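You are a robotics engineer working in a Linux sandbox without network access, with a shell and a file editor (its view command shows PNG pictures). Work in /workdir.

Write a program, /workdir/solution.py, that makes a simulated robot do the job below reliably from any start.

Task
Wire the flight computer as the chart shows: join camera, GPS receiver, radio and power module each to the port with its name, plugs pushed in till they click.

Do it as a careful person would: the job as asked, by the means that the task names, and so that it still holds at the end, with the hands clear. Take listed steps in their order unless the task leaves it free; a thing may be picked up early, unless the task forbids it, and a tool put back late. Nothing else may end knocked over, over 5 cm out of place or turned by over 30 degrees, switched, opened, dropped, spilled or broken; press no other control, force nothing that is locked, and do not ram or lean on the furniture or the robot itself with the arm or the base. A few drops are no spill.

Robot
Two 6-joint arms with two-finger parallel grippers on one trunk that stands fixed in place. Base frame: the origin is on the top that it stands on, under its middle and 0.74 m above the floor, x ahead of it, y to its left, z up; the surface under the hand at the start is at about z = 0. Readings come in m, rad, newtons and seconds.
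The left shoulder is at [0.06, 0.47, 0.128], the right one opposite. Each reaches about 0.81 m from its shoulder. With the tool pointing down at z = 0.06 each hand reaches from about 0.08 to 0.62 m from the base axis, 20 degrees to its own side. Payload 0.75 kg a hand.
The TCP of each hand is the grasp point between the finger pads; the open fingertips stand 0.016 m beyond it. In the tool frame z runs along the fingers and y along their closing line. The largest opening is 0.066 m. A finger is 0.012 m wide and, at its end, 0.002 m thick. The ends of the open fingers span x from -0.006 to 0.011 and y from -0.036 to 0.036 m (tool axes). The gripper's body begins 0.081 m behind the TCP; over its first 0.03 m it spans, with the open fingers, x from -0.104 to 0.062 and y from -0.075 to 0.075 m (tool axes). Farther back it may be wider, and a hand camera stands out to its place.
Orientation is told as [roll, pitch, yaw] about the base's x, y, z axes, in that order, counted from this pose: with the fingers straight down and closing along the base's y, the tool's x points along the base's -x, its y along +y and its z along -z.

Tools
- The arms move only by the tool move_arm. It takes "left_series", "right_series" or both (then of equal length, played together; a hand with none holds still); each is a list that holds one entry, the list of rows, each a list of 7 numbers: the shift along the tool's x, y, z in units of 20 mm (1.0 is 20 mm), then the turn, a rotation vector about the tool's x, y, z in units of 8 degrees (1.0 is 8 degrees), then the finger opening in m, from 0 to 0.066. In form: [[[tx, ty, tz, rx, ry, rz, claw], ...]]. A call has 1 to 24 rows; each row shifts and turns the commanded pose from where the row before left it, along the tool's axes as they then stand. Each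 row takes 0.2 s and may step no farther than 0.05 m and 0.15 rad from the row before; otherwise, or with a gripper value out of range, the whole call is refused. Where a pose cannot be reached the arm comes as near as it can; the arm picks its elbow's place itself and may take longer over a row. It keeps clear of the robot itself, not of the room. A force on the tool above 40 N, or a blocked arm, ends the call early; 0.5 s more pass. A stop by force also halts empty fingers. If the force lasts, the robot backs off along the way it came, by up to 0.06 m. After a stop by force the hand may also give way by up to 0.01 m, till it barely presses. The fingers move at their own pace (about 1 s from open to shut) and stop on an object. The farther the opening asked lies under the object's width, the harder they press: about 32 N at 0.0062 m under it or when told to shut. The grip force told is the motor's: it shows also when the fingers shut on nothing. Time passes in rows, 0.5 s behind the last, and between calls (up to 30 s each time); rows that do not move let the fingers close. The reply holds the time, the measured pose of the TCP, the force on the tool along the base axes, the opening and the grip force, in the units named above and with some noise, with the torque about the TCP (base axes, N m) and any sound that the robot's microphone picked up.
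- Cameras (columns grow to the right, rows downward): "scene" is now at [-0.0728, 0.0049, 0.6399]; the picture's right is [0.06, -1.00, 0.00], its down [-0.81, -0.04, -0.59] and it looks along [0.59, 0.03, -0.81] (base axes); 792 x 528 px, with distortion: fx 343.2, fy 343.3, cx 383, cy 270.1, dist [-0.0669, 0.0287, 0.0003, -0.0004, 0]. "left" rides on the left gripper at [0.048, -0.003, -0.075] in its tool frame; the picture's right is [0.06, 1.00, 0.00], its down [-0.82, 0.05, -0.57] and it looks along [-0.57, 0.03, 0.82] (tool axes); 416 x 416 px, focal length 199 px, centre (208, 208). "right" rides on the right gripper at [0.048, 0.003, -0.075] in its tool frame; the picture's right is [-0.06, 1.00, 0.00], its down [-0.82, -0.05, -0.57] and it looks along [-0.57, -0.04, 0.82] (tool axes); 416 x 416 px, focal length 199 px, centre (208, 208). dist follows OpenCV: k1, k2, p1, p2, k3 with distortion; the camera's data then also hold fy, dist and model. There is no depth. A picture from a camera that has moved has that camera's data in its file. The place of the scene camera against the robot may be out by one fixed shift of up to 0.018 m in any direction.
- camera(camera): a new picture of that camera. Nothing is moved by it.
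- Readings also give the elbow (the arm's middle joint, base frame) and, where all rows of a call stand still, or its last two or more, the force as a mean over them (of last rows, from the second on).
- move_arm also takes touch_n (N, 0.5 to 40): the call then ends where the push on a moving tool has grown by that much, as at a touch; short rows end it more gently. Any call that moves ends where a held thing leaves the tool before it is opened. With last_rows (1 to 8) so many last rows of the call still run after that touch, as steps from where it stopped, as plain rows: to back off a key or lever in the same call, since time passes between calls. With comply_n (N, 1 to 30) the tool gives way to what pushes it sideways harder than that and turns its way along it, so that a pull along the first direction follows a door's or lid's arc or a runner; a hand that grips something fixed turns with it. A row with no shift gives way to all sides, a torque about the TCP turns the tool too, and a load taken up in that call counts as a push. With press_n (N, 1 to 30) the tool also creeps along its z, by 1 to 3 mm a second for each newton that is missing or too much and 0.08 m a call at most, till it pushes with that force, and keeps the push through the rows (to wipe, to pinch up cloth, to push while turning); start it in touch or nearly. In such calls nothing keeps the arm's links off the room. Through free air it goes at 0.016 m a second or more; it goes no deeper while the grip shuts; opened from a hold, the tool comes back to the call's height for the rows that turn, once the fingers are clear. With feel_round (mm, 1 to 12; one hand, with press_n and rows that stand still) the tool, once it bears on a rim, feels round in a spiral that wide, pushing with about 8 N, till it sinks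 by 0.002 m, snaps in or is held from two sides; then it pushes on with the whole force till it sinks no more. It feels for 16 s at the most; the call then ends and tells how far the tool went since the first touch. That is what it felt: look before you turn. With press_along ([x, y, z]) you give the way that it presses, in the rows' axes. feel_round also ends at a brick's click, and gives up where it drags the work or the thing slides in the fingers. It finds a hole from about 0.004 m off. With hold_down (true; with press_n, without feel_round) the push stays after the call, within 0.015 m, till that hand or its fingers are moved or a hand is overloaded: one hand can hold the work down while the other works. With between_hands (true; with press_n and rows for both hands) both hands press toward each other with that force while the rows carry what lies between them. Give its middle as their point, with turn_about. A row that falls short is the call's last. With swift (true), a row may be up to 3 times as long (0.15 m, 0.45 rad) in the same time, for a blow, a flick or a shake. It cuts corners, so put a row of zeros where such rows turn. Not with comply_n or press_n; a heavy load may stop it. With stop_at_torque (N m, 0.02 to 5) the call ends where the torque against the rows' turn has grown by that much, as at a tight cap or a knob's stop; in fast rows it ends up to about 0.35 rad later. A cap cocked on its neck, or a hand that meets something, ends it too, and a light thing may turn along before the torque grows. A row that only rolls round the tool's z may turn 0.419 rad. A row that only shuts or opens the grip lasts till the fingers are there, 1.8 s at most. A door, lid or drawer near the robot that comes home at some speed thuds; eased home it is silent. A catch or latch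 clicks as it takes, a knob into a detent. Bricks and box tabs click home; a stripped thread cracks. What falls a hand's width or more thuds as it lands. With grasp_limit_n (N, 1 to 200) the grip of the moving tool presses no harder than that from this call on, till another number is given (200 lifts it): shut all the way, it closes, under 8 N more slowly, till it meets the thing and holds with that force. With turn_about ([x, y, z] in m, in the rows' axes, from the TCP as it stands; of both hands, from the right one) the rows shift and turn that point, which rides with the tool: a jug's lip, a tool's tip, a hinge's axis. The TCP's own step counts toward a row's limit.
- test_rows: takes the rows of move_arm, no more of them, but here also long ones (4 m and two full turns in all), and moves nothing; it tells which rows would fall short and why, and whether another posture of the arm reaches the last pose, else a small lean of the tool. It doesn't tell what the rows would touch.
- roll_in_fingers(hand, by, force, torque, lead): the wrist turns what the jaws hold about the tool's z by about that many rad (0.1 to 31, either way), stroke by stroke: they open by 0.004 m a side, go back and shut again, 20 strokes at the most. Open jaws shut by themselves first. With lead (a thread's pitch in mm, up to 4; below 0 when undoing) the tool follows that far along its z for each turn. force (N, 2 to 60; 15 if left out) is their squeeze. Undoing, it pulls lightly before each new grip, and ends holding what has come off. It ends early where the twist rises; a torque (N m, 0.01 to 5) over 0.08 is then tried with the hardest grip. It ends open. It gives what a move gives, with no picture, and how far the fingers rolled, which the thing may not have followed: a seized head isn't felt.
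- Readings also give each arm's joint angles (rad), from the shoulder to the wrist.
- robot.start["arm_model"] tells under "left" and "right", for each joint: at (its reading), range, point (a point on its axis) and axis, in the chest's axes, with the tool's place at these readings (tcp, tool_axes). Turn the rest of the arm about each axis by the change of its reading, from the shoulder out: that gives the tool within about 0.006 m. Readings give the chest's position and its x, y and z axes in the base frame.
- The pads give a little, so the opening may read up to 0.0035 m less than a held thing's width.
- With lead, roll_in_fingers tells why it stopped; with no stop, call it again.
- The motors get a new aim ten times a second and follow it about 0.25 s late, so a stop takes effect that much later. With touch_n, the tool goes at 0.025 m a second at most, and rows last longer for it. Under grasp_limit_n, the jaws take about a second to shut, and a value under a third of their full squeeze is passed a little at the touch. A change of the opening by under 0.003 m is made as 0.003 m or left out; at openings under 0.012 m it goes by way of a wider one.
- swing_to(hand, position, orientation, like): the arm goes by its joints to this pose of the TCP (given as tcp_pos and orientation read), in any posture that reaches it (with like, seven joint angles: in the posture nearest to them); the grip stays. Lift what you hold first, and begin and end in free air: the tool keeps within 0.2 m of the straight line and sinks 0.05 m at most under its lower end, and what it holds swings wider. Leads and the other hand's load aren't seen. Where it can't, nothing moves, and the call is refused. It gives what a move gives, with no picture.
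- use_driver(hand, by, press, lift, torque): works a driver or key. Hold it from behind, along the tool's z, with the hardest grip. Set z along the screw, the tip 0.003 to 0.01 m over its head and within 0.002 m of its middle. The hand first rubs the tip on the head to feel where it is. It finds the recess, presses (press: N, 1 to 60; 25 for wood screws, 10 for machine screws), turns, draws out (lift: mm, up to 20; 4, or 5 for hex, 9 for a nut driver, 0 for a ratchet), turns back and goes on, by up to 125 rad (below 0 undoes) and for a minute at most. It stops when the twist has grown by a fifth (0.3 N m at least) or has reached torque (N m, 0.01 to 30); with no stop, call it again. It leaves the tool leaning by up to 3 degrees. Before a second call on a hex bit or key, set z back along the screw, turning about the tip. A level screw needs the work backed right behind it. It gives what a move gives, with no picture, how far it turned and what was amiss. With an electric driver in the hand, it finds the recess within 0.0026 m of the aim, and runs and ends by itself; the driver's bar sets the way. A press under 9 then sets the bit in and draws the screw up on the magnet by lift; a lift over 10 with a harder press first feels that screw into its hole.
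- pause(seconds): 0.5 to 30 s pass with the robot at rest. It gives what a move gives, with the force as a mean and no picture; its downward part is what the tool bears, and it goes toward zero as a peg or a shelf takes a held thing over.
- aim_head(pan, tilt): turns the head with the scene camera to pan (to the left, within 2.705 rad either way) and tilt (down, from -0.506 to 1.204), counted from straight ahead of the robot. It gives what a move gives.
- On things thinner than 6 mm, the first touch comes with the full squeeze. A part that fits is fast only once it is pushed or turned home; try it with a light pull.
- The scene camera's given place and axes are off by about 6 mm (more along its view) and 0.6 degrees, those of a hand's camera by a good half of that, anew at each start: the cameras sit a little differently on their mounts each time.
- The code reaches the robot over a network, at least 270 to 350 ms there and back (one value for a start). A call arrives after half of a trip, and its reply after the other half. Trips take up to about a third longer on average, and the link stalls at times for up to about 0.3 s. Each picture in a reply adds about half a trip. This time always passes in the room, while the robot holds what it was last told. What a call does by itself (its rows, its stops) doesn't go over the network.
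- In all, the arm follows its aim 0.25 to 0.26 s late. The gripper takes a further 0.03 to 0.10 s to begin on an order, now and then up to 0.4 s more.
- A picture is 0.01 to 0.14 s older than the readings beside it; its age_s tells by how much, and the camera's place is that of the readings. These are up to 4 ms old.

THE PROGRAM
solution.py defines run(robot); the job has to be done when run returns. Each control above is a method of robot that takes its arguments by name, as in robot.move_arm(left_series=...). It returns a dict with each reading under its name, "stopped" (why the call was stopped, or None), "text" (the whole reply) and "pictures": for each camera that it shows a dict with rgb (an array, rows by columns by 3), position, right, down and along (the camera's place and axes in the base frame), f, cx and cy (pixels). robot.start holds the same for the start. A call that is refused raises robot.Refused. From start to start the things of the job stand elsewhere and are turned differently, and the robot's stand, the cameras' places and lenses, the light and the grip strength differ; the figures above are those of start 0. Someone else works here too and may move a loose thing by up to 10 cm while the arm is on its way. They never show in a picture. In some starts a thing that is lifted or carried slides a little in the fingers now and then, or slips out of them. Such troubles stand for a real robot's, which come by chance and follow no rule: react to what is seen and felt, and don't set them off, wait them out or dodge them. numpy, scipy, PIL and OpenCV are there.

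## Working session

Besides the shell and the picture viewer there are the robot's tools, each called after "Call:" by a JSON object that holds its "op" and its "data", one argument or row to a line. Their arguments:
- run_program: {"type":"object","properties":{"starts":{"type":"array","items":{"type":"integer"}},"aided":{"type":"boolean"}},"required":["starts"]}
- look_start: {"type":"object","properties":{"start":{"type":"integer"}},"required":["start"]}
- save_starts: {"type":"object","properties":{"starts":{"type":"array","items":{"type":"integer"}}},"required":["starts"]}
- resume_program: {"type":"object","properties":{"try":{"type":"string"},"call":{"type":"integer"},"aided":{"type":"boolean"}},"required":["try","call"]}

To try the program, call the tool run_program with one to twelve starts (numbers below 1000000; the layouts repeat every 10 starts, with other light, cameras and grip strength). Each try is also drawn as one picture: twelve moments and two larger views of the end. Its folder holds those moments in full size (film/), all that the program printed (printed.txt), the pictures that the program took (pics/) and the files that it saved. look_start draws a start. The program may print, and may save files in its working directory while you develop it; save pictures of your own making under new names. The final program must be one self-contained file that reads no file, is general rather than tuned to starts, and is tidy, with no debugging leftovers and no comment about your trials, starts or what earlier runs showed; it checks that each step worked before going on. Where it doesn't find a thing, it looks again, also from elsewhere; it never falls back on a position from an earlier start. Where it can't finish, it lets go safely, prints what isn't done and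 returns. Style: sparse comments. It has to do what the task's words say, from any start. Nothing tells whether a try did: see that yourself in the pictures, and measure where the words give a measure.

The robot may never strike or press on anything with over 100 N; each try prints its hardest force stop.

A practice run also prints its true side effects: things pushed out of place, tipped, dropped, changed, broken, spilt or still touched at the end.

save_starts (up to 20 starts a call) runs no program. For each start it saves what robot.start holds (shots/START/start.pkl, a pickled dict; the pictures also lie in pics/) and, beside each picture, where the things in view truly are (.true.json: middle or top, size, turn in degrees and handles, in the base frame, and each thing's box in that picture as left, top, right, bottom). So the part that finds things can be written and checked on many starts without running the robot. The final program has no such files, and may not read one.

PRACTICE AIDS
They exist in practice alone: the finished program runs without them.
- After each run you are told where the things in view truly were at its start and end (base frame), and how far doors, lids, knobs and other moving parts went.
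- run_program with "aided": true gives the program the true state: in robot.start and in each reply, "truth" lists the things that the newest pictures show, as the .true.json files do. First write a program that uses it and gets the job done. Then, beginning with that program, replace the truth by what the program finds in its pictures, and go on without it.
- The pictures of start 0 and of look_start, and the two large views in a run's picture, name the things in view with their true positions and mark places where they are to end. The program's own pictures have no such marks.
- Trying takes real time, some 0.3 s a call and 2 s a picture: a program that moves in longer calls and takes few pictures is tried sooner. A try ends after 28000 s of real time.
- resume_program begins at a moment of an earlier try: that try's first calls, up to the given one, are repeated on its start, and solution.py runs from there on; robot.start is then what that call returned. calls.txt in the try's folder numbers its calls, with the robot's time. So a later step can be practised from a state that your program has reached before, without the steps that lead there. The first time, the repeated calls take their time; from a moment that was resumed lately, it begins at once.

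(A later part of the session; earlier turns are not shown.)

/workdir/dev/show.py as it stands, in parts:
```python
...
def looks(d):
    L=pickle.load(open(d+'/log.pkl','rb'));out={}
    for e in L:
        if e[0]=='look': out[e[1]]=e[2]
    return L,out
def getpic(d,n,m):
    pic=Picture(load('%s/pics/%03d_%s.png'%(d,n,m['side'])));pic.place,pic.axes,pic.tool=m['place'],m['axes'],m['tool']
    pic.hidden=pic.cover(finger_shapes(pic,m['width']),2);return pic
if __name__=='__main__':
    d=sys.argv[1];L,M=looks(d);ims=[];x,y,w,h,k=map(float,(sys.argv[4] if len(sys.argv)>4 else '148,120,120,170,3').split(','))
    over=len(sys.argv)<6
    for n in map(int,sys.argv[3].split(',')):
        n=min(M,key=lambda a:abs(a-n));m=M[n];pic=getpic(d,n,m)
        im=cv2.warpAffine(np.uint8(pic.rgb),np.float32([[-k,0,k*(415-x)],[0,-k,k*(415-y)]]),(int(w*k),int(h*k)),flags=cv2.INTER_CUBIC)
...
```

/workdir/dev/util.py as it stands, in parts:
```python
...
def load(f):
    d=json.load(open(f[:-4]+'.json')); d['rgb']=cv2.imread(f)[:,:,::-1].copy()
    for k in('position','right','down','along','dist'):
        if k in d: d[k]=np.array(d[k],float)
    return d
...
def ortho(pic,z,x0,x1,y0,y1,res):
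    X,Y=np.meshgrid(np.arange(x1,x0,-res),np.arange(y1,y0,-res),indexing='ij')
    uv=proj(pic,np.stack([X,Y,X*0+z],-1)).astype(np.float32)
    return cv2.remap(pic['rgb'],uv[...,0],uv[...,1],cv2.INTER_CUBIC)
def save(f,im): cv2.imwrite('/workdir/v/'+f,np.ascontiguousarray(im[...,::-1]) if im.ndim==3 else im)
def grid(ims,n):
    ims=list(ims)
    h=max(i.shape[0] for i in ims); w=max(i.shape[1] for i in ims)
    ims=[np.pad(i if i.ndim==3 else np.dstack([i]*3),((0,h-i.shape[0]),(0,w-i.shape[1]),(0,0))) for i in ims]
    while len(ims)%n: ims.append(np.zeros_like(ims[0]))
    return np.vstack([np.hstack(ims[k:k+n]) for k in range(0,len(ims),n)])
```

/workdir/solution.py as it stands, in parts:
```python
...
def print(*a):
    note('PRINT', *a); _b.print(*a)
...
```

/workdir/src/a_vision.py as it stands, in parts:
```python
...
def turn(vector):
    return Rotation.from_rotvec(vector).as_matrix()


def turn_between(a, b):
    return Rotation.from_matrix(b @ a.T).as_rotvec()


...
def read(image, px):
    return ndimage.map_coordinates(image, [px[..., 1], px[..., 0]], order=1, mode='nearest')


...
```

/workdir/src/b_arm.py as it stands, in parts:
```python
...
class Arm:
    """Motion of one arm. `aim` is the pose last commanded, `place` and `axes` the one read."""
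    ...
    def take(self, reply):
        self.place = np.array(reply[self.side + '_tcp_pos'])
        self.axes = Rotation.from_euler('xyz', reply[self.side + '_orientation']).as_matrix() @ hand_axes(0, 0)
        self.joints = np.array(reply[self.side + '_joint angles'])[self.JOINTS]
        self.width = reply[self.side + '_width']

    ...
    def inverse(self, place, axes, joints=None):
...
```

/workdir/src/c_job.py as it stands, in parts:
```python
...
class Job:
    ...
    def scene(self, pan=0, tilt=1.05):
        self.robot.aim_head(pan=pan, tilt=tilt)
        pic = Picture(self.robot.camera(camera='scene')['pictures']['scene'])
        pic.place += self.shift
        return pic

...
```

```bash
cd /workdir && python3 - <<'E'
import re
s=open('dev/show.py').read()
s=s.replace('''    L=pickle.load(open(d+'/log.pkl','rb'));out={}
    for e in L:
        if e[0]=='look': out[e[1]]=e[2]
    return L,out''','''    L=pickle.load(open(d+'/log.pkl','rb'));out={}
    fs=sorted([f for f in glob.glob(d+'/pics/*.png') if 'scene' not in f.split('/')[-1] and not f.split('/')[-1].startswith('000_')],key=lambda f:int(f.split('/')[-1].split('_')[0]))
    ls=[e for e in L if e[0]=='look']
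    assert len(fs)>=len(ls),(len(fs),len(ls))
    for e,f in zip(ls,fs[len(fs)-len(ls):]):
        out[e[1]]=e[2];e[2]['file']=f;assert e[2]['side'] in f
    return L,out
def scenes(d):
    L=pickle.load(open(d+'/log.pkl','rb'))
    fs=sorted([f for f in glob.glob(d+'/pics/*scene.png') if not f.split('/')[-1].startswith('000_')],key=lambda f:int(f.split('/')[-1].split('_')[0]))
    ns=[e[1] for e in L if e[0]=='camera' and e[2]['camera']=='scene']
    return dict(zip(ns,fs[len(fs)-len(ns):]))''')
s=s.replace("load('%s/pics/%03d_%s.png'%(d,n,m['side']))","load(m['file'])")
open('dev/show.py','w').write(s)
E
grep -v "TEXT \['stops so far: [0-9]*, the hardest at [0-9]* N'\]" runs/014_start0/trace.txt | cut -c1-220 | sed -n '75,260p'; python3 dev/show.py runs/014_start0 4 60,71,76,83 && echo ok
```

```text
141 sight 0.915 [0.4 0.2 -0.1] [0.1 0.0 0.0]
141 pushed [7.2 0.1 0.8]
147 loose {'black': [1.01], 'white': [1.21, 1.12, 0.77, 0.58], 'red': [1.14, 1.04]}
147 connect white [268.5 16.0 7.0] -6 ('computer', 'RADIO') right 0 0.35 True
149 spot 1.1 [0.0 -1.0 0.0] 12 0.851 [-1.1 -2.3 5.5] [2.3 0.8 -9.7]
153 spot 1.07 [-2.0 1.0 0.0] 9.64 0.833 [1.4 -2.9 -1.0] [-0.4 1.5 -9.6]
156 down [0.7 0.9 0.4]
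157 touch [0.7 0.7 -1.3]
158 grip 0.0168 [-8.6 0.0 16.4]
160 TEXT ['heard: pop', 'stops so far: 1, the hardest at 51 N']
162 held 0.907 [0.5 0.0 -0.1] [-0.0 0.9 -0.0]
162 sight 0.97 [0.8 1.6 1.0] [0.1 -1.3 -0.0]
166 held 0.886 [0.0 -0.0 0.0] [-0.0 0.1 -0.0]
166 sight 0.961 [-1.0 -0.7 0.1] [0.1 1.1 0.1]
166 at 0.014 [-13.4 1.0 -0.6]
177 held 0.893 [-0.1 -0.0 0.1] [-0.0 0.2 -0.1]
177 sight 0.948 [0.1 -0.1 -0.3] [0.1 -0.4 -0.1]
177 at 0.005 [-5.7 0.8 0.4]
180 held 0.909 [-0.1 -0.0 0.2] [0.0 0.0 -0.0]
180 sight 0.945 [0.4 -0.2 0.0] [-0.0 -0.3 -0.1]
180 at 0.005 [-5.6 -0.1 0.1]
191 held 0.909 [-0.2 0.0 0.4] [0.0 -0.1 -0.2]
191 sight 0.941 [0.1 0.0 -0.3] [-0.1 -0.5 0.0]
191 at 0.0015 [-3.7 1.5 0.3]
202 held 0.895 [-0.3 0.0 0.4] [-0.0 -0.3 -0.2]
202 sight 0.948 [0.2 0.1 -0.1] [0.0 -0.6 -0.0]
202 at 0.0015 [-3.7 1.3 0.4]
213 held 0.86 [-0.6 0.1 1.5] [-0.1 -3.2 -0.2]
213 sight 0.95 [-0.2 0.0 0.0] [-0.0 -0.4 -0.0]
213 at 0.0015 [-1.5 0.8 0.2]
216 push 3 [-1.3 0.8 0.2] False None [-18.8 4.8 8.2] w16.8
217 push 6 [-1.4 0.9 -0.0] False None [-22.4 4.7 8.8] w16.8
219 TEXT ['stops so far: 2, the hardest at 51 N', 'stopped in row 3 (right hand): the arm was blocked; the commanded pose is now the measured one']
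219 push 9 [-1.5 0.7 0.4] False stopped in row 3 (right hand): the arm was blocked; the commanded pose is now the measured one [-24.8 2.4 6.3] w16.8
220 sight 0.945 [0.5 -0.0 0.4] [-0.0 -0.5 -0.0]
220 pushed [-2.0 0.8 0.0]
223 held 0.809 [-0.5 0.0 1.4] [-0.0 -2.8 -0.2]
223 sight 0.973 [0.7 1.0 0.6] [-0.1 0.9 -0.3]
227 held 0.872 [-0.1 0.0 0.3] [-0.1 -1.3 0.0]
227 sight 0.958 [-1.9 -1.0 -0.4] [-0.0 1.3 0.2]
227 at 0.014 [-12.1 1.7 0.7]
230 held 0.858 [0.2 -0.0 0.0] [-0.1 -1.5 0.0]
230 sight 0.959 [-0.2 -0.1 -0.2] [0.1 0.8 0.5]
230 at 0.014 [-13.6 0.2 0.2]
234 held 0.876 [0.1 -0.1 0.1] [-0.0 -1.6 0.0]
234 sight 0.942 [0.2 -0.1 -0.2] [0.2 -0.5 -0.2]
234 at 0.005 [-5.7 -0.1 0.7]
245 held 0.823 [-0.8 0.1 1.5] [0.0 -2.7 -0.1]
245 sight 0.927 [-0.1 0.1 0.1] [-0.1 -0.2 -0.1]
245 at 0.0015 [-3.3 1.9 -0.8]
247 held 0.814 [-0.7 0.0 1.5] [0.0 -2.9 -0.1]
247 sight 0.926 [0.3 -0.3 -0.3] [0.0 -0.5 -0.1]
247 at 0.0015 [-1.8 0.4 0.0]
250 push 3 [-1.3 0.5 -0.1] False None [-11.2 1.7 10.8] w16.9
251 push 6 [-1.3 0.5 -0.2] False None [-13.7 2.1 9.1] w16.9
253 push 9 [-1.2 0.5 -0.2] False None [-16.7 1.2 6.5] w16.9
254 push 12 [-1.2 0.6 -0.3] False None [-19.7 1.7 7.8] w16.9
255 push 15 [-1.0 0.5 -0.2] False None [-23.8 1.5 7.1] w16.9
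257 TEXT ['stops so far: 3, the hardest at 51 N', 'stopped in row 3 (right hand): the arm was blocked; the commanded pose is now the measured one']
257 push 18 [-1.3 0.5 0.2] False stopped in row 3 (right hand): the arm was blocked; the commanded pose is now the measured one [-25.2 2.5 6.6] w16.9
258 sight 0.93 [0.1 0.0 0.3] [-0.0 -0.6 -0.0]
258 pushed [-1.4 0.5 -0.1]
259 PRINT the white plug did not click into the RADIO port of the computer
268 loose {'black': [0.93], 'white': [1.04, 0.86], 'red': [1.14, 1.05]}
268 connect white [250.5 -119.0 7.0] 18 ('radio', 'RADIO') right 0 0.35 True
270 locate right ('radio', 'RADIO') 0.905 0.962 [3.9 5.6 -1.5] [-0.8 -0.9 2.1]
272 spot 1.01 [12.0 1.0 0.0] 6 0.731 [-4.6 -2.6 6.8] [0.8 0.6 -1.8]
275 spot 0.948 [4.0 3.0 0.0] 7.84 0.566 [-2.4 -3.6 1.5] [0.3 -0.4 -7.0]
277 down [-0.6 0.9 2.2]
278 touch [-1.6 -0.2 -3.2]
279 grip 0.0181 [-10.5 0.0 17.0]
283 held 0.796 [-1.6 0.1 0.3] [-0.1 -1.2 0.1]
283 sight 0.558 [7.8 13.0 -1.5] [0.2 0.0 -0.2]
283 PRINT the RADIO port cannot be seen
292 loose {'black': [0.9], 'white': [1.1], 'red': [1.14, 1.06]}
292 connect red [247.5 -158.0 7.0] 0 ('computer', 'POWER') right 0 0.35 True
294 locate right ('computer', 'POWER') 0.797 0.956 [1.5 1.0 1.1] [-0.9 -0.4 1.6]
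296 spot 1.18 [6.0 -5.0 0.0] 0 0.971 [-2.6 0.1 1.6] [1.3 0.4 -1.0]
299 spot 1.18 [0.0 1.0 0.0] 1.04 0.943 [-1.1 -0.1 0.5] [0.8 1.3 -1.0]
302 down [-0.4 -0.4 0.6]
303 touch [0.1 1.9 -0.2]
304 grip 0.0108 [-8.8 -0.0 15.9]
308 held 0.969 [0.1 0.0 -0.8] [0.0 2.7 -0.1]
308 sight 0.962 [0.8 0.9 0.4] [0.1 -0.3 -0.4]
312 held 0.861 [-0.2 -0.1 0.0] [0.1 0.8 -0.2]
312 sight 0.956 [-0.9 -0.6 -0.2] [0.1 0.6 0.2]
312 at 0.014 [-13.9 0.4 -0.5]
323 held 0.854 [-0.6 -0.1 0.4] [0.0 0.5 -0.1]
323 sight 0.919 [0.4 -0.4 -0.1] [-0.1 0.0 0.1]
323 at 0.005 [-6.0 -0.3 -0.3]
334 held 0.849 [-0.3 -0.1 0.8] [-0.0 -1.1 -0.1]
334 sight 0.931 [-0.9 0.1 -0.1] [-0.1 -0.2 0.1]
334 at 0.0015 [-2.1 0.8 0.1]
345 held 0.846 [-0.3 -0.1 0.8] [-0.0 -1.1 -0.1]
345 sight 0.936 [0.6 -0.0 -0.3] [0.1 -0.1 0.0]
345 at 0.0015 [-1.7 0.3 0.8]
356 held 0.88 [-0.5 -0.1 0.9] [-0.0 -0.9 -0.1]
356 sight 0.932 [0.1 0.1 0.3] [0.0 -0.1 0.0]
356 at 0.0015 [-1.9 0.6 -0.0]
359 push 3 [-1.9 0.5 -0.3] False None [-5.4 3.6 6.1] w10.8
360 push 6 [-1.0 0.2 -0.3] False None [-8.4 4.2 5.2] w10.8
362 push 9 [-0.5 0.3 -0.2] False None [-10.7 4.1 5.2] w10.8
363 push 12 [0.4 0.5 -0.1] False None [-12.9 4.1 2.1] w10.8
364 push 15 [0.9 0.6 -0.3] False None [-16.9 4.8 5.0] w10.8
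366 TEXT ['stops so far: 4, the hardest at 51 N', 'stopped in row 3 (right hand): the arm was blocked; the commanded pose is now the measured one']
366 push 18 [1.3 0.3 0.6] False stopped in row 3 (right hand): the arm was blocked; the commanded pose is now the measured one [-21.4 -0.8 2.0] w10.8
367 sight 0.939 [0.0 -0.3 -0.1] [-0.1 -0.1 0.1]
367 pushed [1.3 0.7 0.7]
370 held 0.965 [0.0 -0.1 0.5] [-0.0 -1.2 -0.2]
370 sight 0.969 [0.9 1.4 0.9] [0.2 -0.8 -0.3]
374 held 0.855 [-0.4 -0.1 0.3] [-0.0 -0.5 -0.0]
374 sight 0.955 [-1.3 -0.9 -0.4] [-0.0 0.5 0.0]
374 at 0.014 [-13.6 0.9 1.1]
378 held 0.874 [-0.5 -0.1 0.5] [-0.0 -0.4 -0.0]
378 sight 0.914 [0.7 -0.1 -0.8] [-0.1 -0.0 0.0]
378 at 0.005 [-5.8 0.1 1.0]
385 held 0.887 [-0.6 -0.1 0.6] [-0.0 -0.2 -0.0]
385 sight 0.924 [-0.1 0.0 0.2] [-0.1 0.1 0.0]
385 at 0.005 [-4.7 0.1 0.2]
396 held 0.867 [-0.6 -0.1 0.9] [-0.0 -0.9 -0.1]
396 sight 0.924 [-0.5 -0.1 0.1] [-0.0 -0.1 0.0]
396 at 0.0015 [-2.9 0.9 0.0]
407 held 0.894 [-0.7 -0.0 0.9] [-0.0 -0.9 -0.1]
407 sight 0.93 [-0.2 -0.1 -0.1] [0.0 -0.0 -0.0]
407 at 0.0015 [-0.2 0.4 0.5]
418 held 0.86 [-0.8 -0.0 1.0] [0.0 -0.9 -0.1]
418 sight 0.938 [0.5 -0.1 0.1] [0.1 -0.1 0.0]
418 at 0.0015 [-1.6 0.2 0.4]
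421 push 3 [-0.6 0.6 -0.3] False None [-7.0 2.5 5.0] w10.8
422 push 6 [-0.3 0.5 -0.3] False None [-10.7 -0.9 2.6] w10.8
424 push 9 [0.2 0.6 -0.1] False None [-12.6 2.0 4.0] w10.8
425 push 12 [0.5 0.5 -0.0] False None [-15.5 1.0 0.8] w10.8
426 push 15 [0.7 0.7 -0.2] False None [-19.5 -0.4 1.4] w10.8
428 TEXT ['stops so far: 5, the hardest at 51 N', 'stopped in row 3 (right hand): the arm was blocked; the commanded pose is now the measured one']
428 push 18 [1.0 0.1 0.6] False stopped in row 3 (right hand): the arm was blocked; the commanded pose is now the measured one [-21.7 0.4 0.7] w10.8
429 sight 0.943 [-0.4 -0.1 0.1] [0.1 -0.1 -0.0]
429 pushed [1.4 0.2 0.5]
430 PRINT the red plug did not click into the POWER port of the computer
439 loose {'black': [], 'white': [1.2, 1.11], 'red': [1.05]}
439 connect white [247.5 -251.0 7.0] -78 ('radio', 'RADIO') right 0 0.35 True
441 spot 1.18 [3.0 -4.0 0.0] 6 0.922 [0.4 4.4 2.0] [1.7 -0.6 3.6]
444 spot 1.12 [0.0 -1.0 0.0] 2.41 0.862 [-0.3 1.9 0.5] [1.9 0.9 -2.2]
446 down [-0.0 0.4 1.2]
447 touch [-0.6 -0.1 -2.8]
448 grip 0.0168 [-9.4 0.0 16.6]
452 held 0.965 [-1.7 0.0 -0.8] [-0.0 10.2 -0.1]
452 sight 0.968 [0.1 0.7 1.0] [-0.3 -0.8 -0.2]
456 held 0.999 [-0.4 -0.0 0.0] [-0.0 0.9 -0.1]
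456 sight 0.965 [-0.2 0.1 0.9] [0.2 0.3 -0.3]
456 at 0.014 [-14.5 -0.9 -1.5]
459 held 0.991 [-0.4 -0.0 -0.0] [-0.0 1.1 -0.1]
459 sight 0.967 [0.4 -0.4 -0.2] [-0.1 0.0 -0.0]
459 at 0.014 [-14.6 0.5 0.1]
465 held 0.985 [-0.7 -0.0 0.1] [-0.0 1.3 -0.1]
465 sight 0.968 [-0.2 0.3 -0.2] [0.2 0.0 0.0]
465 at 0.005 [-5.1 -0.3 0.2]
476 held 0.985 [-0.7 -0.0 0.1] [-0.0 1.3 -0.1]
476 sight 0.969 [0.2 -0.2 -0.2] [-0.2 -0.0 0.1]
476 at 0.0015 [-4.2 1.8 0.0]
487 held 0.954 [-0.7 -0.0 0.4] [-0.0 0.2 -0.3]
487 sight 0.969 [-0.5 0.2 0.0] [0.0 -0.1 0.0]
487 at 0.0015 [-3.2 1.4 -0.4]
498 held 1 [-1.0 -0.0 -0.4] [0.0 2.8 0.3]
498 sight 0.95 [-0.0 -0.2 0.4] [0.1 -0.0 -0.0]
498 at 0.0015 [3.6 -0.6 2.6]
501 push 3 [3.4 -0.5 2.5] False None [8.5 14.1 -1.6] w16.9
502 push 6 [3.4 -0.6 2.5] False None [6.7 15.5 -1.7] w16.9
504 push 9 [3.3 -0.5 2.4] False None [3.2 14.1 -1.9] w16.9
505 push 12 [3.3 -0.4 2.4] False None [0.9 15.4 -3.3] w16.9
506 push 15 [3.3 -0.4 2.3] False None [-0.7 14.7 -3.3] w16.9
508 push 18 [3.3 -0.4 2.4] False None [-5.1 14.2 -4.9] w16.9
509 push 21 [3.4 -0.4 2.4] False None [-6.6 14.2 -6.5] w16.9
510 push 24 [3.4 -0.4 2.4] False None [-10.6 13.2 -6.6] w16.9
511 push 27 [3.5 -0.4 2.4] False None [-11.2 15.3 -7.8] w16.9
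512 push 30 [4.0 -0.4 2.6] False None [-15.0 14.1 -9.0] w16.9
514 sight 0.944 [0.2 -0.2 -0.1] [-0.0 -0.1 -0.0]
514 pushed [3.5 -0.6 3.0]
517 held 0.91 [-0.3 -0.1 -0.8] [0.0 2.4 0.5]
517 sight 0.966 [1.7 1.0 0.4] [0.0 -0.7 -0.5]
523 held 0.981 [-0.3 0.1 0.1] [0.0 0.4 0.1]
523 sight 0.969 [-0.7 -0.5 0.0] [-0.0 0.1 0.0]
523 at 0.014 [-13.8 1.3 0.4]
527 held 0.999 [-0.5 0.2 0.1] [0.0 0.5 0.2]
527 sight 0.968 [-0.6 0.1 -0.1] [0.1 0.0 -0.1]
527 at 0.005 [-5.4 -0.1 -0.1]
538 held 0.985 [-0.9 0.2 0.9] [-0.0 -1.3 -0.2]
ok
```

View /workdir/v/a.png

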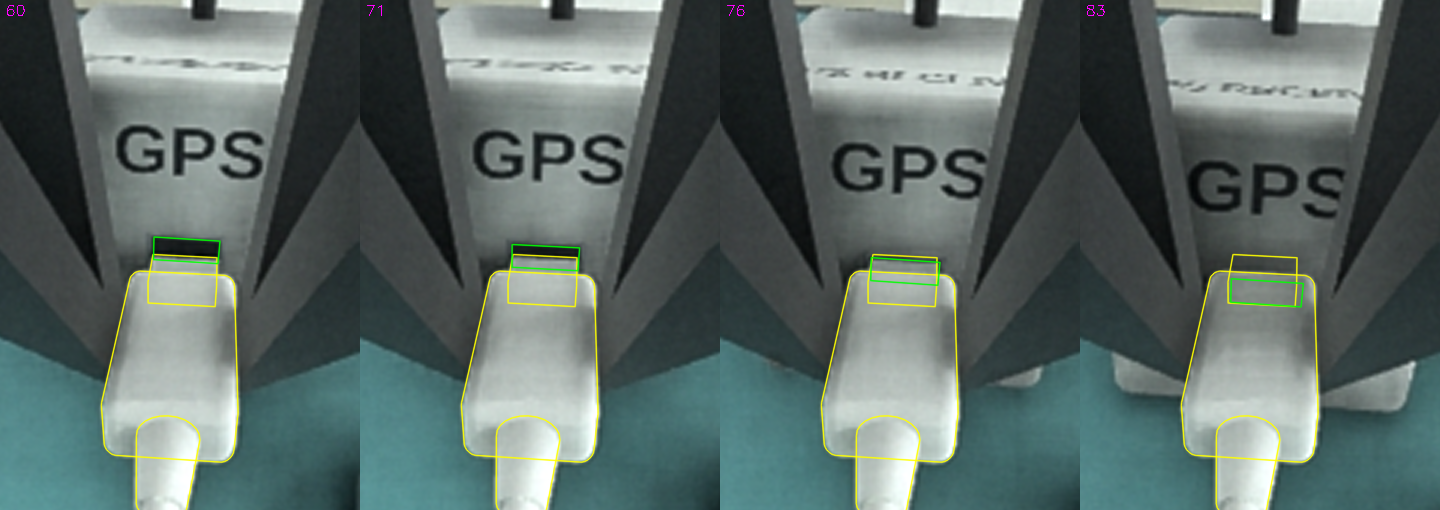

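```bash
cd /workdir && grep -l "feel_round" runs/*/solution.py; grep -l "press_n" runs/*/solution.py; ls runs; for f in $(grep -l "feel_round\|press_n" runs/*/solution.py); do d=$(dirname $f); echo == $d; grep -n "feel_round\|press_n" $f | cut -c1-220; done; python3 - <<'E'
import sys; sys.path[:0]=['/workdir/dev','/workdir/src']
from show import *
S=scenes('runs/014_start0');print(S)
ims=[]
for n in (18,89,147,268):
    p=load(S[n]);ims.append(ortho(p,.007,0.0,.45,-.42,.42,.0011))
save('a.png',grid(ims,2))
E
```

```text
runs/004_start0/solution.py
runs/004_start0/solution.py
002_start0
003_start0
004_start0
005_start0
006_start0
007_start0
008_start0
009_start0
010_start0
011_start0
012_start0
013_start0
013_start1
013_start2
013_start3
013_start4
013_start5
013_start6
013_start7
013_start8
013_start9
014_start0
== runs/004_start0
54:    r=robot.move_arm(left_series=[[[0,0,0,0,0,0,0.0]]*10],press_n=20,feel_round=4,press_along=[float(v) for v in R.T@[1,0,0]]);print(r['text']);r=x.cam(h);print(plug(r,'black plug',goal))
{10: 'runs/014_start0/pics/012_scene.png', 18: 'runs/014_start0/pics/022_scene.png', 34: 'runs/014_start0/pics/042_scene.png', 89: 'runs/014_start0/pics/108_scene.png', 147: 'runs/014_start0/pics/174_scene.png', 268: 'runs/014_start0/pics/304_scene.png', 292: 'runs/014_start0/pics/329_scene.png', 439: 'runs/014_start0/pics/483_scene.png', 585: 'runs/014_start0/pics/634_scene.png', 657: 'runs/014_start0/pics/708_scene.png', 674: 'runs/014_start0/pics/725_scene.png'}Traceback (most recent call last):
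  File "<stdin>", line 6, in <module>
NameError: name 'ortho' is not defined
```

```bash
cd /workdir && tail -32 runs/004_start0/printed.txt | cut -c1-260; python3 - <<'E'
import sys; sys.path[:0]=['/workdir/dev','/workdir/src']
from show import *
from util import ortho
S=scenes('runs/014_start0')
ims=[]
for n in (18,89,147,268):
    p=load(S[n]);ims.append(ortho(p,.007,0.0,.45,-.42,.42,.0011))
save('a.png',grid(ims,2))
E
```

```text
(no output)
```

View /workdir/v/a.png

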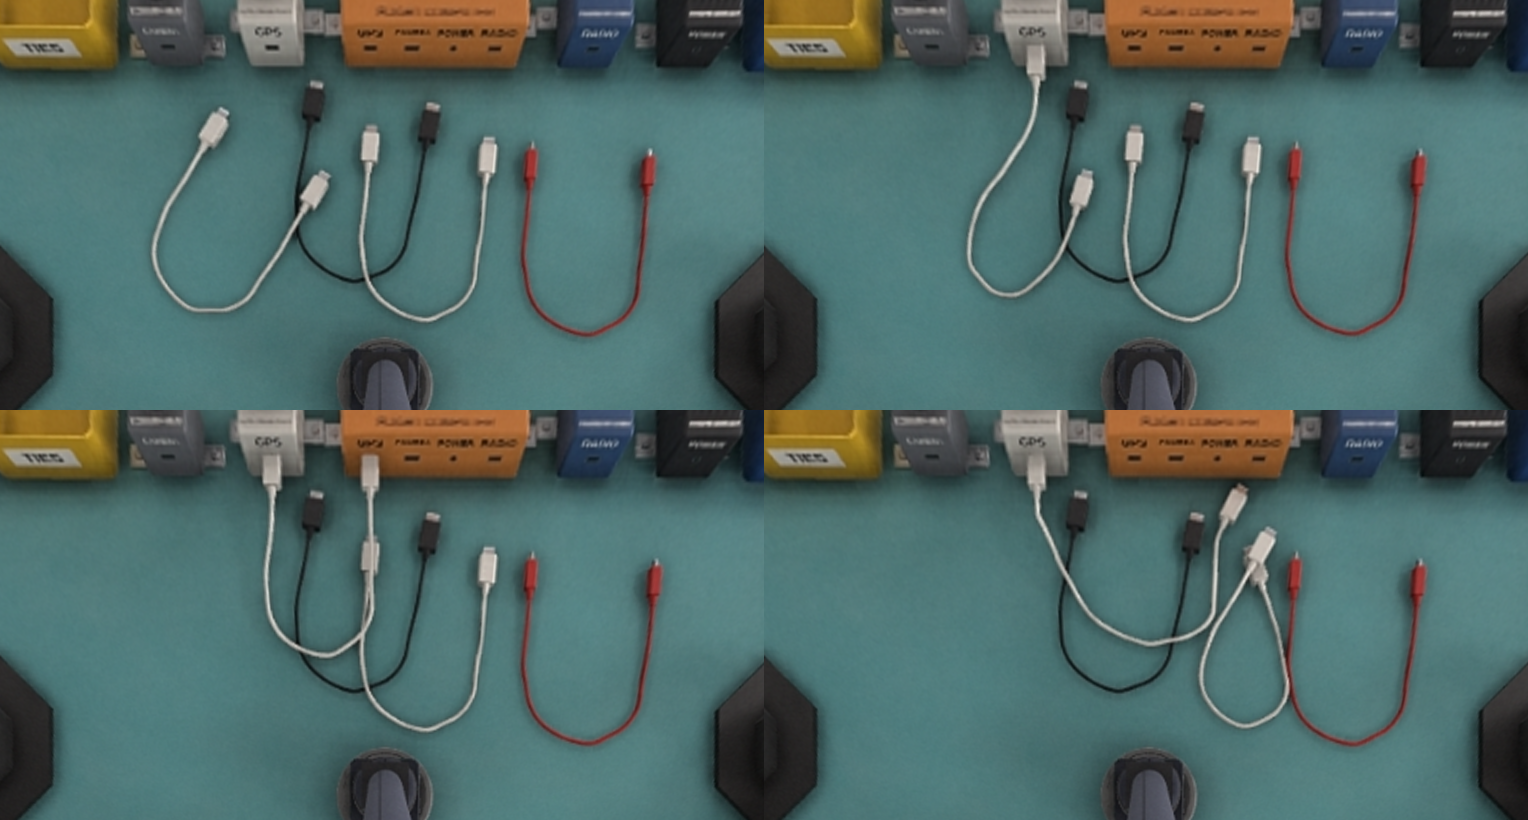

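```bash
cd /workdir && ls runs/004_start0; cat runs/004_start0/printed.txt | head -5; cat runs/004_start0/trace.txt 2>/dev/null | tail -30 | cut -c1-400; python3 - <<'E'
import sys; sys.path[:0]=['/workdir/dev','/workdir/src']
from show import *
from util import ortho
ims=[]
for k in range(10):
    fs=sorted(glob.glob('runs/013_start%d/pics/*scene.png'%k))
    p=load(fs[1] if len(fs)>1 else fs[0]);im=ortho(p,.007,0.0,.48,-.47,.47,.0018);cv2.putText(im,str(k),(5,255),0,.7,(255,255,0),2);ims.append(im)
save('a.png',grid(ims,3))
E
```

```text
calls.txt
film
film.png
log.pkl
pics
printed.txt
solution.py
trace.txt
left joints allow a turn about the tool's z of: [4.189, -1.745]
the left tool went since the first touch: [0.0003, 0.0027, -0.011]
chest position: [-0.0001, 0.0, 0.1279]
chest axes: [[1.0, 0.0, 0.0], [0.0, 1.0, 0.0], [0.0, 0.0, 1.0]]
head pan, tilt: [0.056, 0.939]
{'name': 'black plug', 'centre': [0.334, -0.035, 0.016], 'size': [0.021, 0.012, 0.051], 'yaw': -92.0, 'tilt': 88, 'foot_top_z': [0.008, 0.023]}
time_s: 32.2
left_tcp_pos: [0.352, -0.024, 0.0319]
left_orientation: [0.017, -0.41, -0.031]
left_wrist_force: [-5.4, -1.2, -5.1]
left_mean force: [-6.14, -0.89, -3.91]
left_ft_torque: [0.02, 0.09, 0.12]
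left_width: 0.0344
left_grasp_force: 0.1
left_joint angles: [1.166, 0.77, 0.0, 1.094, -0.415, 1.147, 1.285]
left_elbow: [0.159, 0.239, 0.3021]
right_tcp_pos: [0.2496, -0.3993, 0.1995]
right_orientation: [0.003, 0.003, -0.001]
right_wrist_force: [1.2, 1.4, -0.5]
right_mean force: [0.51, 0.46, 0.16]
right_ft_torque: [-0.07, 0.04, 0.02]
right_width: 0.0659
right_grasp_force: 0.1
right_joint angles: [0.351, -0.518, 0.0, 2.15, 0.005, 1.511, 0.353]
right_elbow: [-0.031, -0.5029, 0.4181]
left joints allow a turn about the tool's z of: [4.189, -1.745]
chest position: [-0.0001, 0.0, 0.1279]
chest axes: [[1.0, 0.0, -0.0001], [0.0, 1.0, 0.0], [0.0001, 0.0, 1.0]]
head pan, tilt: [0.056, 0.939]
{'name': 'black plug', 'centre': [0.334, -0.018, 0.006], 'size': [0.021, 0.012, 0.051], 'yaw': -85.0, 'tilt': 90, 'foot_top_z': [0.0, 0.012]}
```

View /workdir/v/a.png

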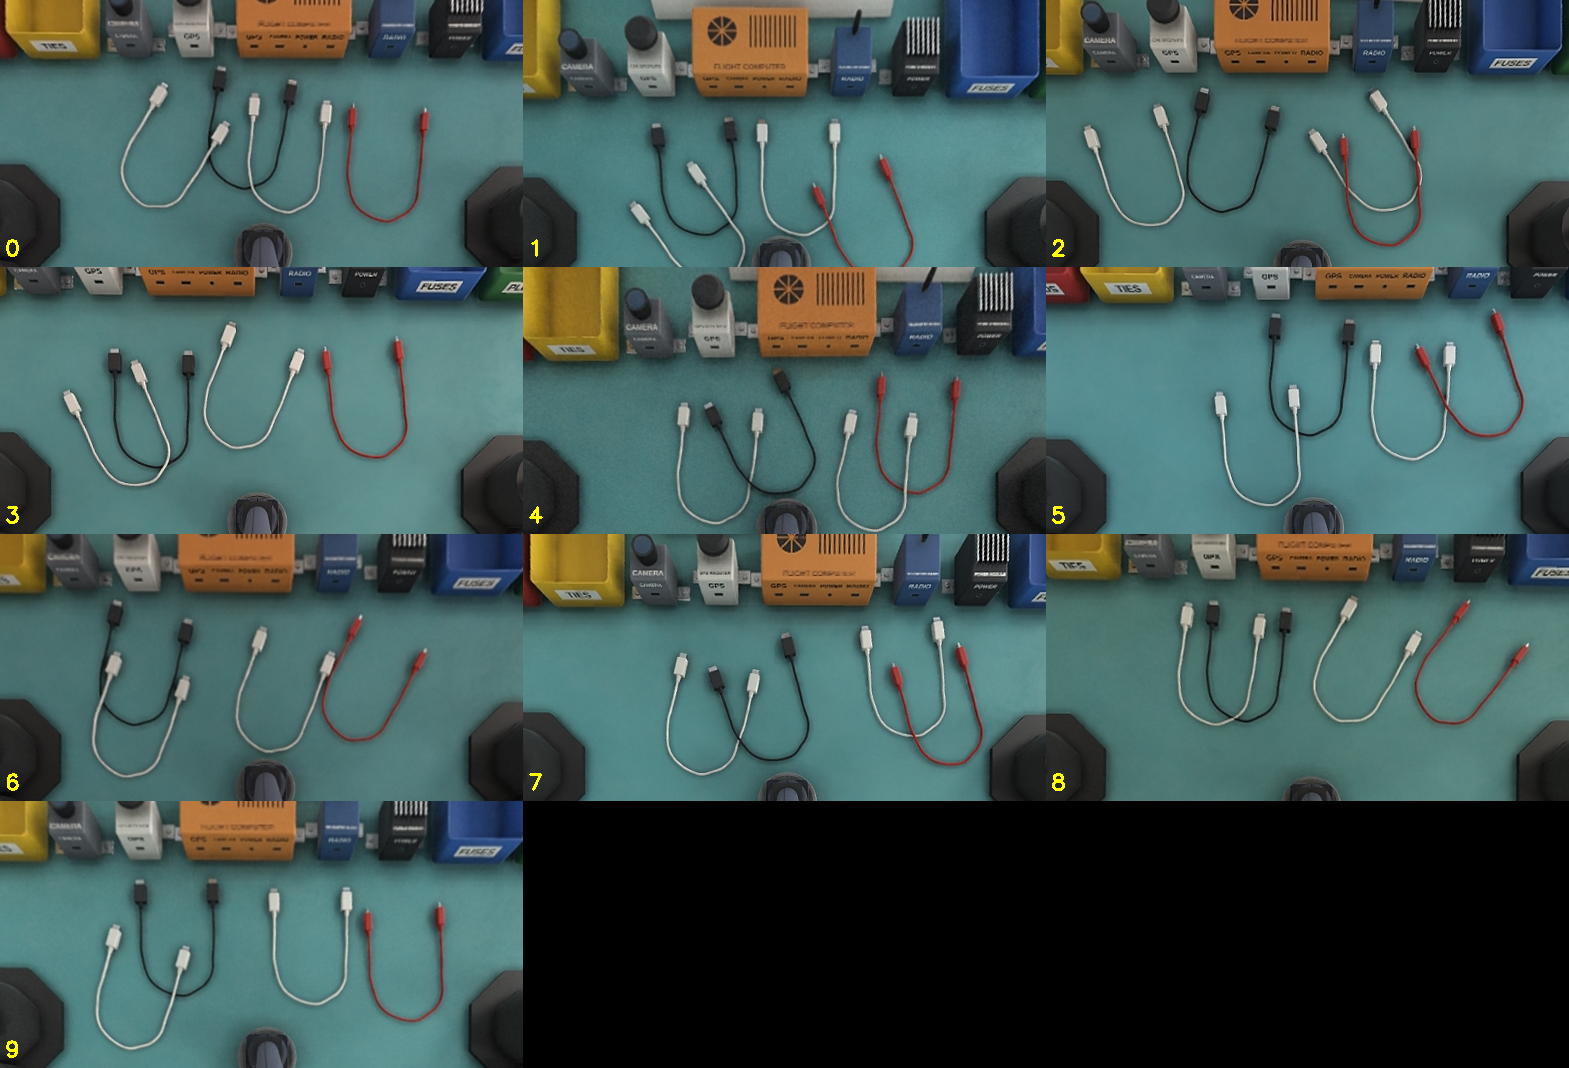

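```bash
cd /workdir && cat > dev/blk.py <<'E'
import sys; sys.path[:0]=['/workdir/dev','/workdir/src']
import pickle,numpy as np,glob
np.set_printoptions(precision=3,suppress=True,linewidth=200)
src=open('/workdir/src/a_vision.py').read()+open('/workdir/src/b_arm.py').read()
exec(src)
d=sys.argv[1]
L=pickle.load(open(d+'/log.pkl','rb'))
st=pickle.load(open(glob.glob('/workdir/shots/0/start.pkl')[0],'rb'))
class R: start=st
A={s:Arm(R,s) for s in('left','right')}
want=set(map(int,sys.argv[2].split(',')))
for e in L:
    if e[0]!='move_arm':continue
    s='left' if 'left_series' in e[2] else 'right';a=A[s];p,ax=a.aim
    for r in e[2][s+'_series'][0]:
        r=np.array(r);p=p+ax@r[:3]*.02;ax=ax@turn(r[3:6]*np.radians(8))
    a.take(e[3]);a.aim=(p,ax)
    if e[1] in want:
        print(e[1],s,len(e[2][s+'_series'][0]),'dq',a.inverse(p,ax,a.joints)-a.joints,'dp',p-a.place,'%.3f'%np.linalg.norm(p-a.place),'rot %.3f'%np.linalg.norm(turn_between(ax,a.axes)),np.array(e[3][s+'_wrist_force']),e[3]['stopped'] and e[3]['stopped'][:60])
    if e[3]['stopped']:a.aim=(a.place,a.axes)
E
python3 dev/blk.py runs/014_start0 79,81,137,138,139,216,217,219,254,255,257,363,364,366,425,426,428,511,512; python3 - <<'E'
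import pickle
L=pickle.load(open('/workdir/runs/014_start0/log.pkl','rb'))
for e in L:
    if e[0]=='move_arm' and e[1]==366: print(e[3]['text'])
E
```

```text
79 left 3 dq [-0.083 -0.    -0.02  -0.038 -0.009 -0.   ] dp [0.037 0.019 0.008] 0.042 rot 0.072 [-16.    3.6  -5.1] None
81 left 3 dq [-0.09  -0.003 -0.018 -0.045 -0.006  0.01 ] dp [0.04  0.023 0.009] 0.047 rot 0.086 [-16.4  -0.1  -9.8] None
137 left 3 dq [-0.1   -0.003 -0.006 -0.046 -0.007  0.006] dp [0.052 0.03  0.007] 0.060 rot 0.094 [-14.9  -0.2  -1.1] None
139 left 3 dq [-0.118 -0.003 -0.014 -0.049  0.001  0.005] dp [0.06  0.036 0.008] 0.071 rot 0.113 [-18.8   0.9  -3.5] None
216 right 3 dq [-0.105  0.     0.004 -0.048 -0.006  0.012] dp [ 0.041 -0.034  0.001] 0.053 rot 0.095 [-18.8   5.2   8.9] None
217 right 3 dq [-0.122 -0.001  0.002 -0.054 -0.005  0.007] dp [ 0.047 -0.038  0.003] 0.061 rot 0.104 [-22.    5.6   9.2] None
219 right 3 dq [-0.135  0.    -0.002 -0.062 -0.006  0.008] dp [ 0.054 -0.042  0.004] 0.068 rot 0.117 [-1.8 -1.3  0.6] stopped in row 3 (right hand): the arm was blocked; the comm
254 right 3 dq [-0.101  0.    -0.002 -0.041 -0.011 -0.005] dp [ 0.041 -0.029  0.003] 0.050 rot 0.079 [-19.6   1.2   7.8] None
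255 right 3 dq [-0.116 -0.001 -0.005 -0.048 -0.013 -0.005] dp [ 0.047 -0.033  0.004] 0.058 rot 0.092 [-23.4   0.4   7.5] None
257 right 3 dq [-0.131 -0.    -0.009 -0.058 -0.013 -0.005] dp [ 0.054 -0.038  0.006] 0.066 rot 0.105 [-1.7 -1.7  1.3] stopped in row 3 (right hand): the arm was blocked; the comm
363 right 3 dq [-0.098  0.001 -0.004 -0.032  0.001  0.006] dp [ 0.042 -0.03   0.002] 0.052 rot 0.092 [-14.1   4.6   1.8] None
364 right 3 dq [-0.116  0.001 -0.008 -0.038  0.002  0.002] dp [ 0.05  -0.035  0.004] 0.062 rot 0.105 [-17.2   5.1   6.4] None
366 right 3 dq [-0.132  0.003 -0.012 -0.047  0.002  0.013] dp [ 0.058 -0.04   0.004] 0.071 rot 0.128 [ 0.7 -1.1 -0.9] stopped in row 3 (right hand): the arm was blocked; the comm
425 right 3 dq [-0.099 -0.    -0.007 -0.032 -0.003  0.001] dp [ 0.044 -0.028  0.004] 0.052 rot 0.087 [-14.9   1.5   1.2] None
426 right 3 dq [-0.115 -0.001 -0.01  -0.04  -0.004  0.009] dp [ 0.051 -0.033  0.006] 0.062 rot 0.107 [-19.1   1.5   1.4] None
428 right 3 dq [-0.13   0.001 -0.012 -0.052 -0.006  0.007] dp [ 0.059 -0.038  0.006] 0.071 rot 0.121 [-0.2 -1.9 -0.7] stopped in row 3 (right hand): the arm was blocked; the comm
511 right 3 dq [-0.105 -0.013  0.002 -0.029  0.023  0.017] dp [ 0.027 -0.035  0.006] 0.045 rot 0.115 [-11.6  15.6  -7.7] None
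512 right 3 dq [-0.115 -0.013 -0.003 -0.03   0.025  0.008] dp [ 0.03  -0.038  0.007] 0.049 rot 0.119 [-14.   14.8  -8.5] None
time_s: 461.8
left_tcp_pos: [0.2185, 0.4192, 0.1989]
left_orientation: [-0.014, -0.002, 0.0]
left_wrist_force: [0.1, 0.2, 0.3]
left_mean force: [0.05, -0.32, -0.11]
left_ft_torque: [-0.01, -0.02, 0.01]
left_width: 0.0318
left_grasp_force: 0.0
left_joint angles: [0.293, -0.651, 0.0, 2.236, 0.014, 1.553, 0.291]
left_elbow: [-0.069, 0.5091, 0.403]
right_tcp_pos: [0.3405, -0.0727, 0.0435]
right_orientation: [0.0, -0.41, 0.042]
right_wrist_force: [0.7, -1.1, -0.9]
right_mean force: [-21.37, -0.85, 1.96]
right_ft_torque: [0.11, -0.02, 0.06]
right_width: 0.0108
right_grasp_force: 31.7
right_joint angles: [1.098, 0.438, 0.0, 1.649, -0.457, 0.897, 1.316]
right_elbow: [0.1418, -0.3091, 0.375]
right joints allow a turn about the tool's z of: [1.745, -4.363]
chest position: [0.0, 0.0, 0.1279]
chest axes: [[1.0, 0.0, 0.0], [0.0, 1.0, 0.0], [0.0, 0.0, 1.0]]
head pan, tilt: [0.0, 1.051]
stops so far: 4, the hardest at 51 N
stopped in row 3 (right hand): the arm was blocked; the commanded pose is now the measured one
```

```bash
cd /workdir && cat > dev/jq.py <<'E'
import sys; sys.path[:0]=['/workdir/dev','/workdir/src']
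import pickle,numpy as np,glob
np.set_printoptions(precision=1,suppress=True,linewidth=200,floatmode='fixed',sign=' ')
exec(open('/workdir/src/a_vision.py').read()+open('/workdir/src/b_arm.py').read())
d=sys.argv[1]
L=pickle.load(open(d+'/log.pkl','rb'))
st=pickle.load(open('/workdir/shots/%d/start.pkl'%(int(d.split('start')[-1])%10),'rb'))
class R: start=st
A={s:Arm(R,s) for s in('left','right')}
a0,a1=map(int,sys.argv[2].split('-'))
f=lambda v:' '.join('%5.1f'%x for x in v)
pc=pq=pp=None
for e in L:
    if e[0]!='move_arm':continue
    s='left' if 'left_series' in e[2] else 'right';a=A[s];p,ax=a.aim
    for r in e[2][s+'_series'][0]:
        r=np.array(r);p=p+ax@r[:3]*.02;ax=ax@turn(r[3:6]*np.radians(8))
    a.take(e[3]);a.aim=(p,ax)
    if a0-1<=e[1]<=a1:
        c=a.inverse(p,ax,a.joints);q=a.joints
        if pc is not None: print(e[1],'dc',f((c-pc)*1e3),'| dq',f((q-pq)*1e3),'| lag',f((c-q)*1e3),'| dp',f((a.place-pp)*1e3))
        pc,pq,pp=c,q,a.place
    if e[3]['stopped']:a.aim=(a.place,a.axes)
E
python3 dev/jq.py runs/014_start0 104-128; python3 dev/jq.py runs/014_start0 163-179
```

```text
105 dc  -3.8  -7.2 -12.1  -1.8   9.1  -4.2 | dq  -4.0   0.0 -12.0  -4.0   5.0  -7.0 | lag  -3.9  -0.0  -1.8  -0.0  -1.8   3.8 | dp   2.9  -1.1   3.3
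106 dc  -2.0  -0.0  -3.3   4.7   2.8   0.8 | dq  -3.0   0.0   0.0   2.0   0.0   0.0 | lag  -2.9  -0.0  -5.1   2.7   1.0   4.6 | dp   1.2   0.5   0.3
108 dc -11.3  -0.0  -2.5   2.7 -12.4 -11.6 | dq -12.0   1.0  -4.0   5.0  -9.0 -11.0 | lag  -2.2  -1.0  -3.5   0.4  -2.3   3.9 | dp   5.2   0.5   0.4
109 dc  -3.0  -0.0  -1.1  -3.8  -2.6  -4.1 | dq  -2.0   0.0   0.0  -1.0   0.0  -2.0 | lag  -3.1  -1.0  -4.6  -2.4  -5.0   1.9 | dp   1.2   0.5   0.5
110 dc  -1.7  -0.0  -0.2   0.5  -3.6  -3.3 | dq   0.0   0.0  -3.0   0.0   0.0   0.0 | lag  -4.8  -1.0  -1.8  -1.8  -8.5  -1.5 | dp   0.3  -0.7   0.6
111 dc  -1.6  -0.0   8.1   0.4  -2.8  -3.4 | dq  -2.0   0.0  -2.0   0.0  -5.0 -10.0 | lag  -4.4  -1.0   8.3  -1.4  -6.3   5.1 | dp   1.6  -0.7   0.7
112 dc   0.1  -0.0   2.4   4.0   3.4   3.4 | dq  -2.0   0.0   7.0   0.0   0.0   7.0 | lag  -2.3  -1.0   3.7   2.6  -2.9   1.6 | dp  -0.5   1.4  -1.8
113 dc   0.0  -0.0  -8.9   1.8   1.2  -4.5 | dq   0.0   0.0  -2.0   3.0   2.0   0.0 | lag  -2.3  -1.0  -3.2   1.4  -3.7  -3.0 | dp  -0.4   0.0  -0.2
114 dc   5.3  -0.0  -1.7  -4.1   0.9  -1.8 | dq   0.0   0.0   0.0  -2.0  -2.0   0.0 | lag   3.1  -1.0  -4.9  -0.6  -0.8  -4.8 | dp   0.3   0.0   0.2
115 dc   0.5  -0.0  -1.4  -0.4   0.8  -1.9 | dq   0.0   0.0   0.0   0.0   0.0   0.0 | lag   3.6  -1.0  -6.2  -1.0  -0.0  -6.7 | dp   0.0  -0.2   0.2
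116 dc   0.5  -0.0  -0.8  -0.8   0.8  -1.6 | dq   2.0   0.0  -3.0  -1.0   2.0  -2.0 | lag   2.1  -1.0  -4.1  -0.8  -1.2  -6.2 | dp   0.0  -0.6   1.0
117 dc  -0.2  -0.0   8.3   0.3  -3.9  -0.8 | dq   2.0   0.0  -4.0  -2.0   3.0  -5.0 | lag  -0.1  -1.0   8.2   1.5  -8.1  -2.0 | dp   0.2  -0.6   1.3
119 dc  -6.1  -0.0   4.0   6.1  -3.8   1.9 | dq  -2.0   0.0   6.0   9.0  -3.0  -5.0 | lag  -4.2  -1.0   6.2  -1.5  -8.8   4.9 | dp  -0.8   0.3  -1.7
120 dc   0.2  -0.0   1.3  -6.3  -0.3   6.2 | dq  -2.0   0.0   1.0  -9.0   0.0  14.0 | lag  -2.0  -1.0   6.5   1.2  -9.1  -2.9 | dp   1.4   1.2  -0.3
121 dc   6.0  -0.0  -7.5   5.3  -0.1  -3.9 | dq   0.0   0.0   0.0   2.0  -3.0  -2.0 | lag   4.0  -1.0  -1.1   4.5  -6.1  -4.8 | dp  -0.5  -0.7  -0.2
123 dc  -9.7  -0.0  -0.2   0.8  -5.5  -8.6 | dq  -3.0   0.0   0.0   5.0  -6.0 -12.0 | lag  -2.7  -1.0  -1.2   0.3  -5.6  -1.4 | dp   1.3  -0.2   0.2
124 dc  -2.3  -0.0   7.7  -4.8  -3.0   0.5 | dq  -4.0   0.0   4.0   0.0  -8.0  -2.0 | lag  -1.0  -1.0   2.4  -4.5  -0.7   1.1 | dp   1.4   0.3  -0.9
125 dc  -0.0  -0.0  -8.8  -1.5   5.6   0.3 | dq   0.0   0.0   0.0  -4.0   1.0   0.0 | lag  -1.1  -1.0  -6.3  -2.1   3.9   1.4 | dp   0.6   1.0  -0.3
126 dc   5.5  -0.0  -2.9   3.7   1.8   0.4 | dq   4.0  -1.0  -7.0  -1.0   9.0   2.0 | lag   0.4  -0.0  -2.2   2.7  -3.3  -0.2 | dp  -1.0  -1.4   2.1
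127 dc  -6.9  -0.0   9.2   0.6  -6.8   0.1 | dq  -2.0   0.0   7.0  -2.0  -7.0   1.0 | lag  -4.5  -0.0   0.0   5.3  -3.1  -1.0 | dp   0.6   0.5  -1.5
128 dc  -0.6  -0.0  -8.6   1.2   4.5  -0.3 | dq   0.0   0.0  -4.0   3.0   2.0   0.0 | lag  -5.1  -0.0  -4.6   3.5  -0.6  -1.3 | dp  -0.1  -0.2   0.5
164 dc  -1.6  -2.4 -11.3  -1.6  -0.0  -0.7 | dq   0.0   0.0 -14.0  -2.0   0.0  -2.0 | lag  -6.1  -0.0  -6.3  -7.3  -2.0   4.3 | dp   2.6   4.1   3.6
165 dc  -1.2  -0.0  -2.5  -0.6   3.8  -0.6 | dq  -1.0   2.0  -4.0   0.0   0.0  -3.0 | lag  -6.3  -2.0  -4.8  -7.8   1.8   6.6 | dp   0.9   0.6   0.8
167 dc -18.6  -0.0  -5.0  19.4 -13.6 -28.6 | dq -16.0   0.0  -1.0   7.0 -10.0 -16.0 | lag  -8.9  -2.0  -8.8   4.5  -1.8  -6.0 | dp   5.2  -1.6  -0.1
168 dc  -7.9  -0.0  -5.0  12.9  -2.3 -18.6 | dq -12.0   0.0  -6.0  21.0   0.0 -26.0 | lag  -4.8  -2.0  -7.8  -3.6  -4.1   1.4 | dp   2.6  -0.9   0.1
169 dc  -0.0  -0.0  -2.9   1.7   0.2  -4.5 | dq   0.0   0.0  -5.0   4.0  -2.0  -2.0 | lag  -4.9  -2.0  -5.7  -5.8  -1.9  -1.1 | dp   0.7   2.1   1.6
170 dc  -0.4  -0.0   8.0   0.9   3.9  -4.3 | dq   0.0   0.0   0.0   0.0   0.0  -7.0 | lag  -5.3  -2.0   2.3  -4.9   2.0   1.6 | dp   0.1   0.2   0.0
171 dc  -0.5  -0.0   0.9   1.4   1.7  -0.4 | dq   0.0   0.0   0.0   0.0   0.0   0.0 | lag  -5.8  -2.0   3.2  -3.5   3.6   1.2 | dp  -0.1  -0.3  -0.3
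172 dc  -0.4  -0.0   0.1   1.6   2.0  -0.7 | dq  -2.0   0.0   0.0   7.0   0.0  -8.0 | lag  -4.2  -2.0   3.3  -8.9   5.6   8.5 | dp  -1.1  -0.3  -0.5
173 dc  -0.3  -0.0  -7.2  -6.6   0.7   5.9 | dq   0.0   2.0   0.0  -5.0   7.0   5.0 | lag  -4.5  -4.0  -3.9 -10.4  -0.6   9.4 | dp   1.1  -1.2   0.6
174 dc   5.4  -0.0   7.9   0.4  -6.4   0.9 | dq   0.0   0.0  -2.0   0.0  -3.0   7.0 | lag   0.9  -4.0   6.0 -10.0  -4.1   3.4 | dp   0.4   0.6   0.1
175 dc   0.9  -0.0   1.0   0.1  -0.9  -1.4 | dq   0.0   0.0   2.0   0.0   0.0  -2.0 | lag   1.8  -4.0   5.0  -9.9  -5.0   4.0 | dp  -0.1   0.0  -0.1
176 dc   0.8  -0.0   0.8   0.1  -0.7  -1.6 | dq   2.0   0.0   0.0   0.0   0.0   0.0 | lag   0.7  -4.0   5.8  -9.8  -5.7   2.3 | dp  -0.9   1.0  -0.3
178 dc  -0.0  -0.0   1.8  -4.1  -0.8   3.6 | dq   0.0   0.0   2.0   0.0  -4.0   0.0 | lag   0.7  -4.0   5.5 -13.9  -2.5   5.9 | dp  -0.4  -0.7  -0.6
179 dc   0.2  -0.0   0.5  -4.9  -1.1   5.0 | dq   0.0   0.0   2.0 -11.0   0.0   7.0 | lag   0.8  -4.0   4.0  -7.8  -3.5   3.9 | dp   0.9  -0.4   0.2
```

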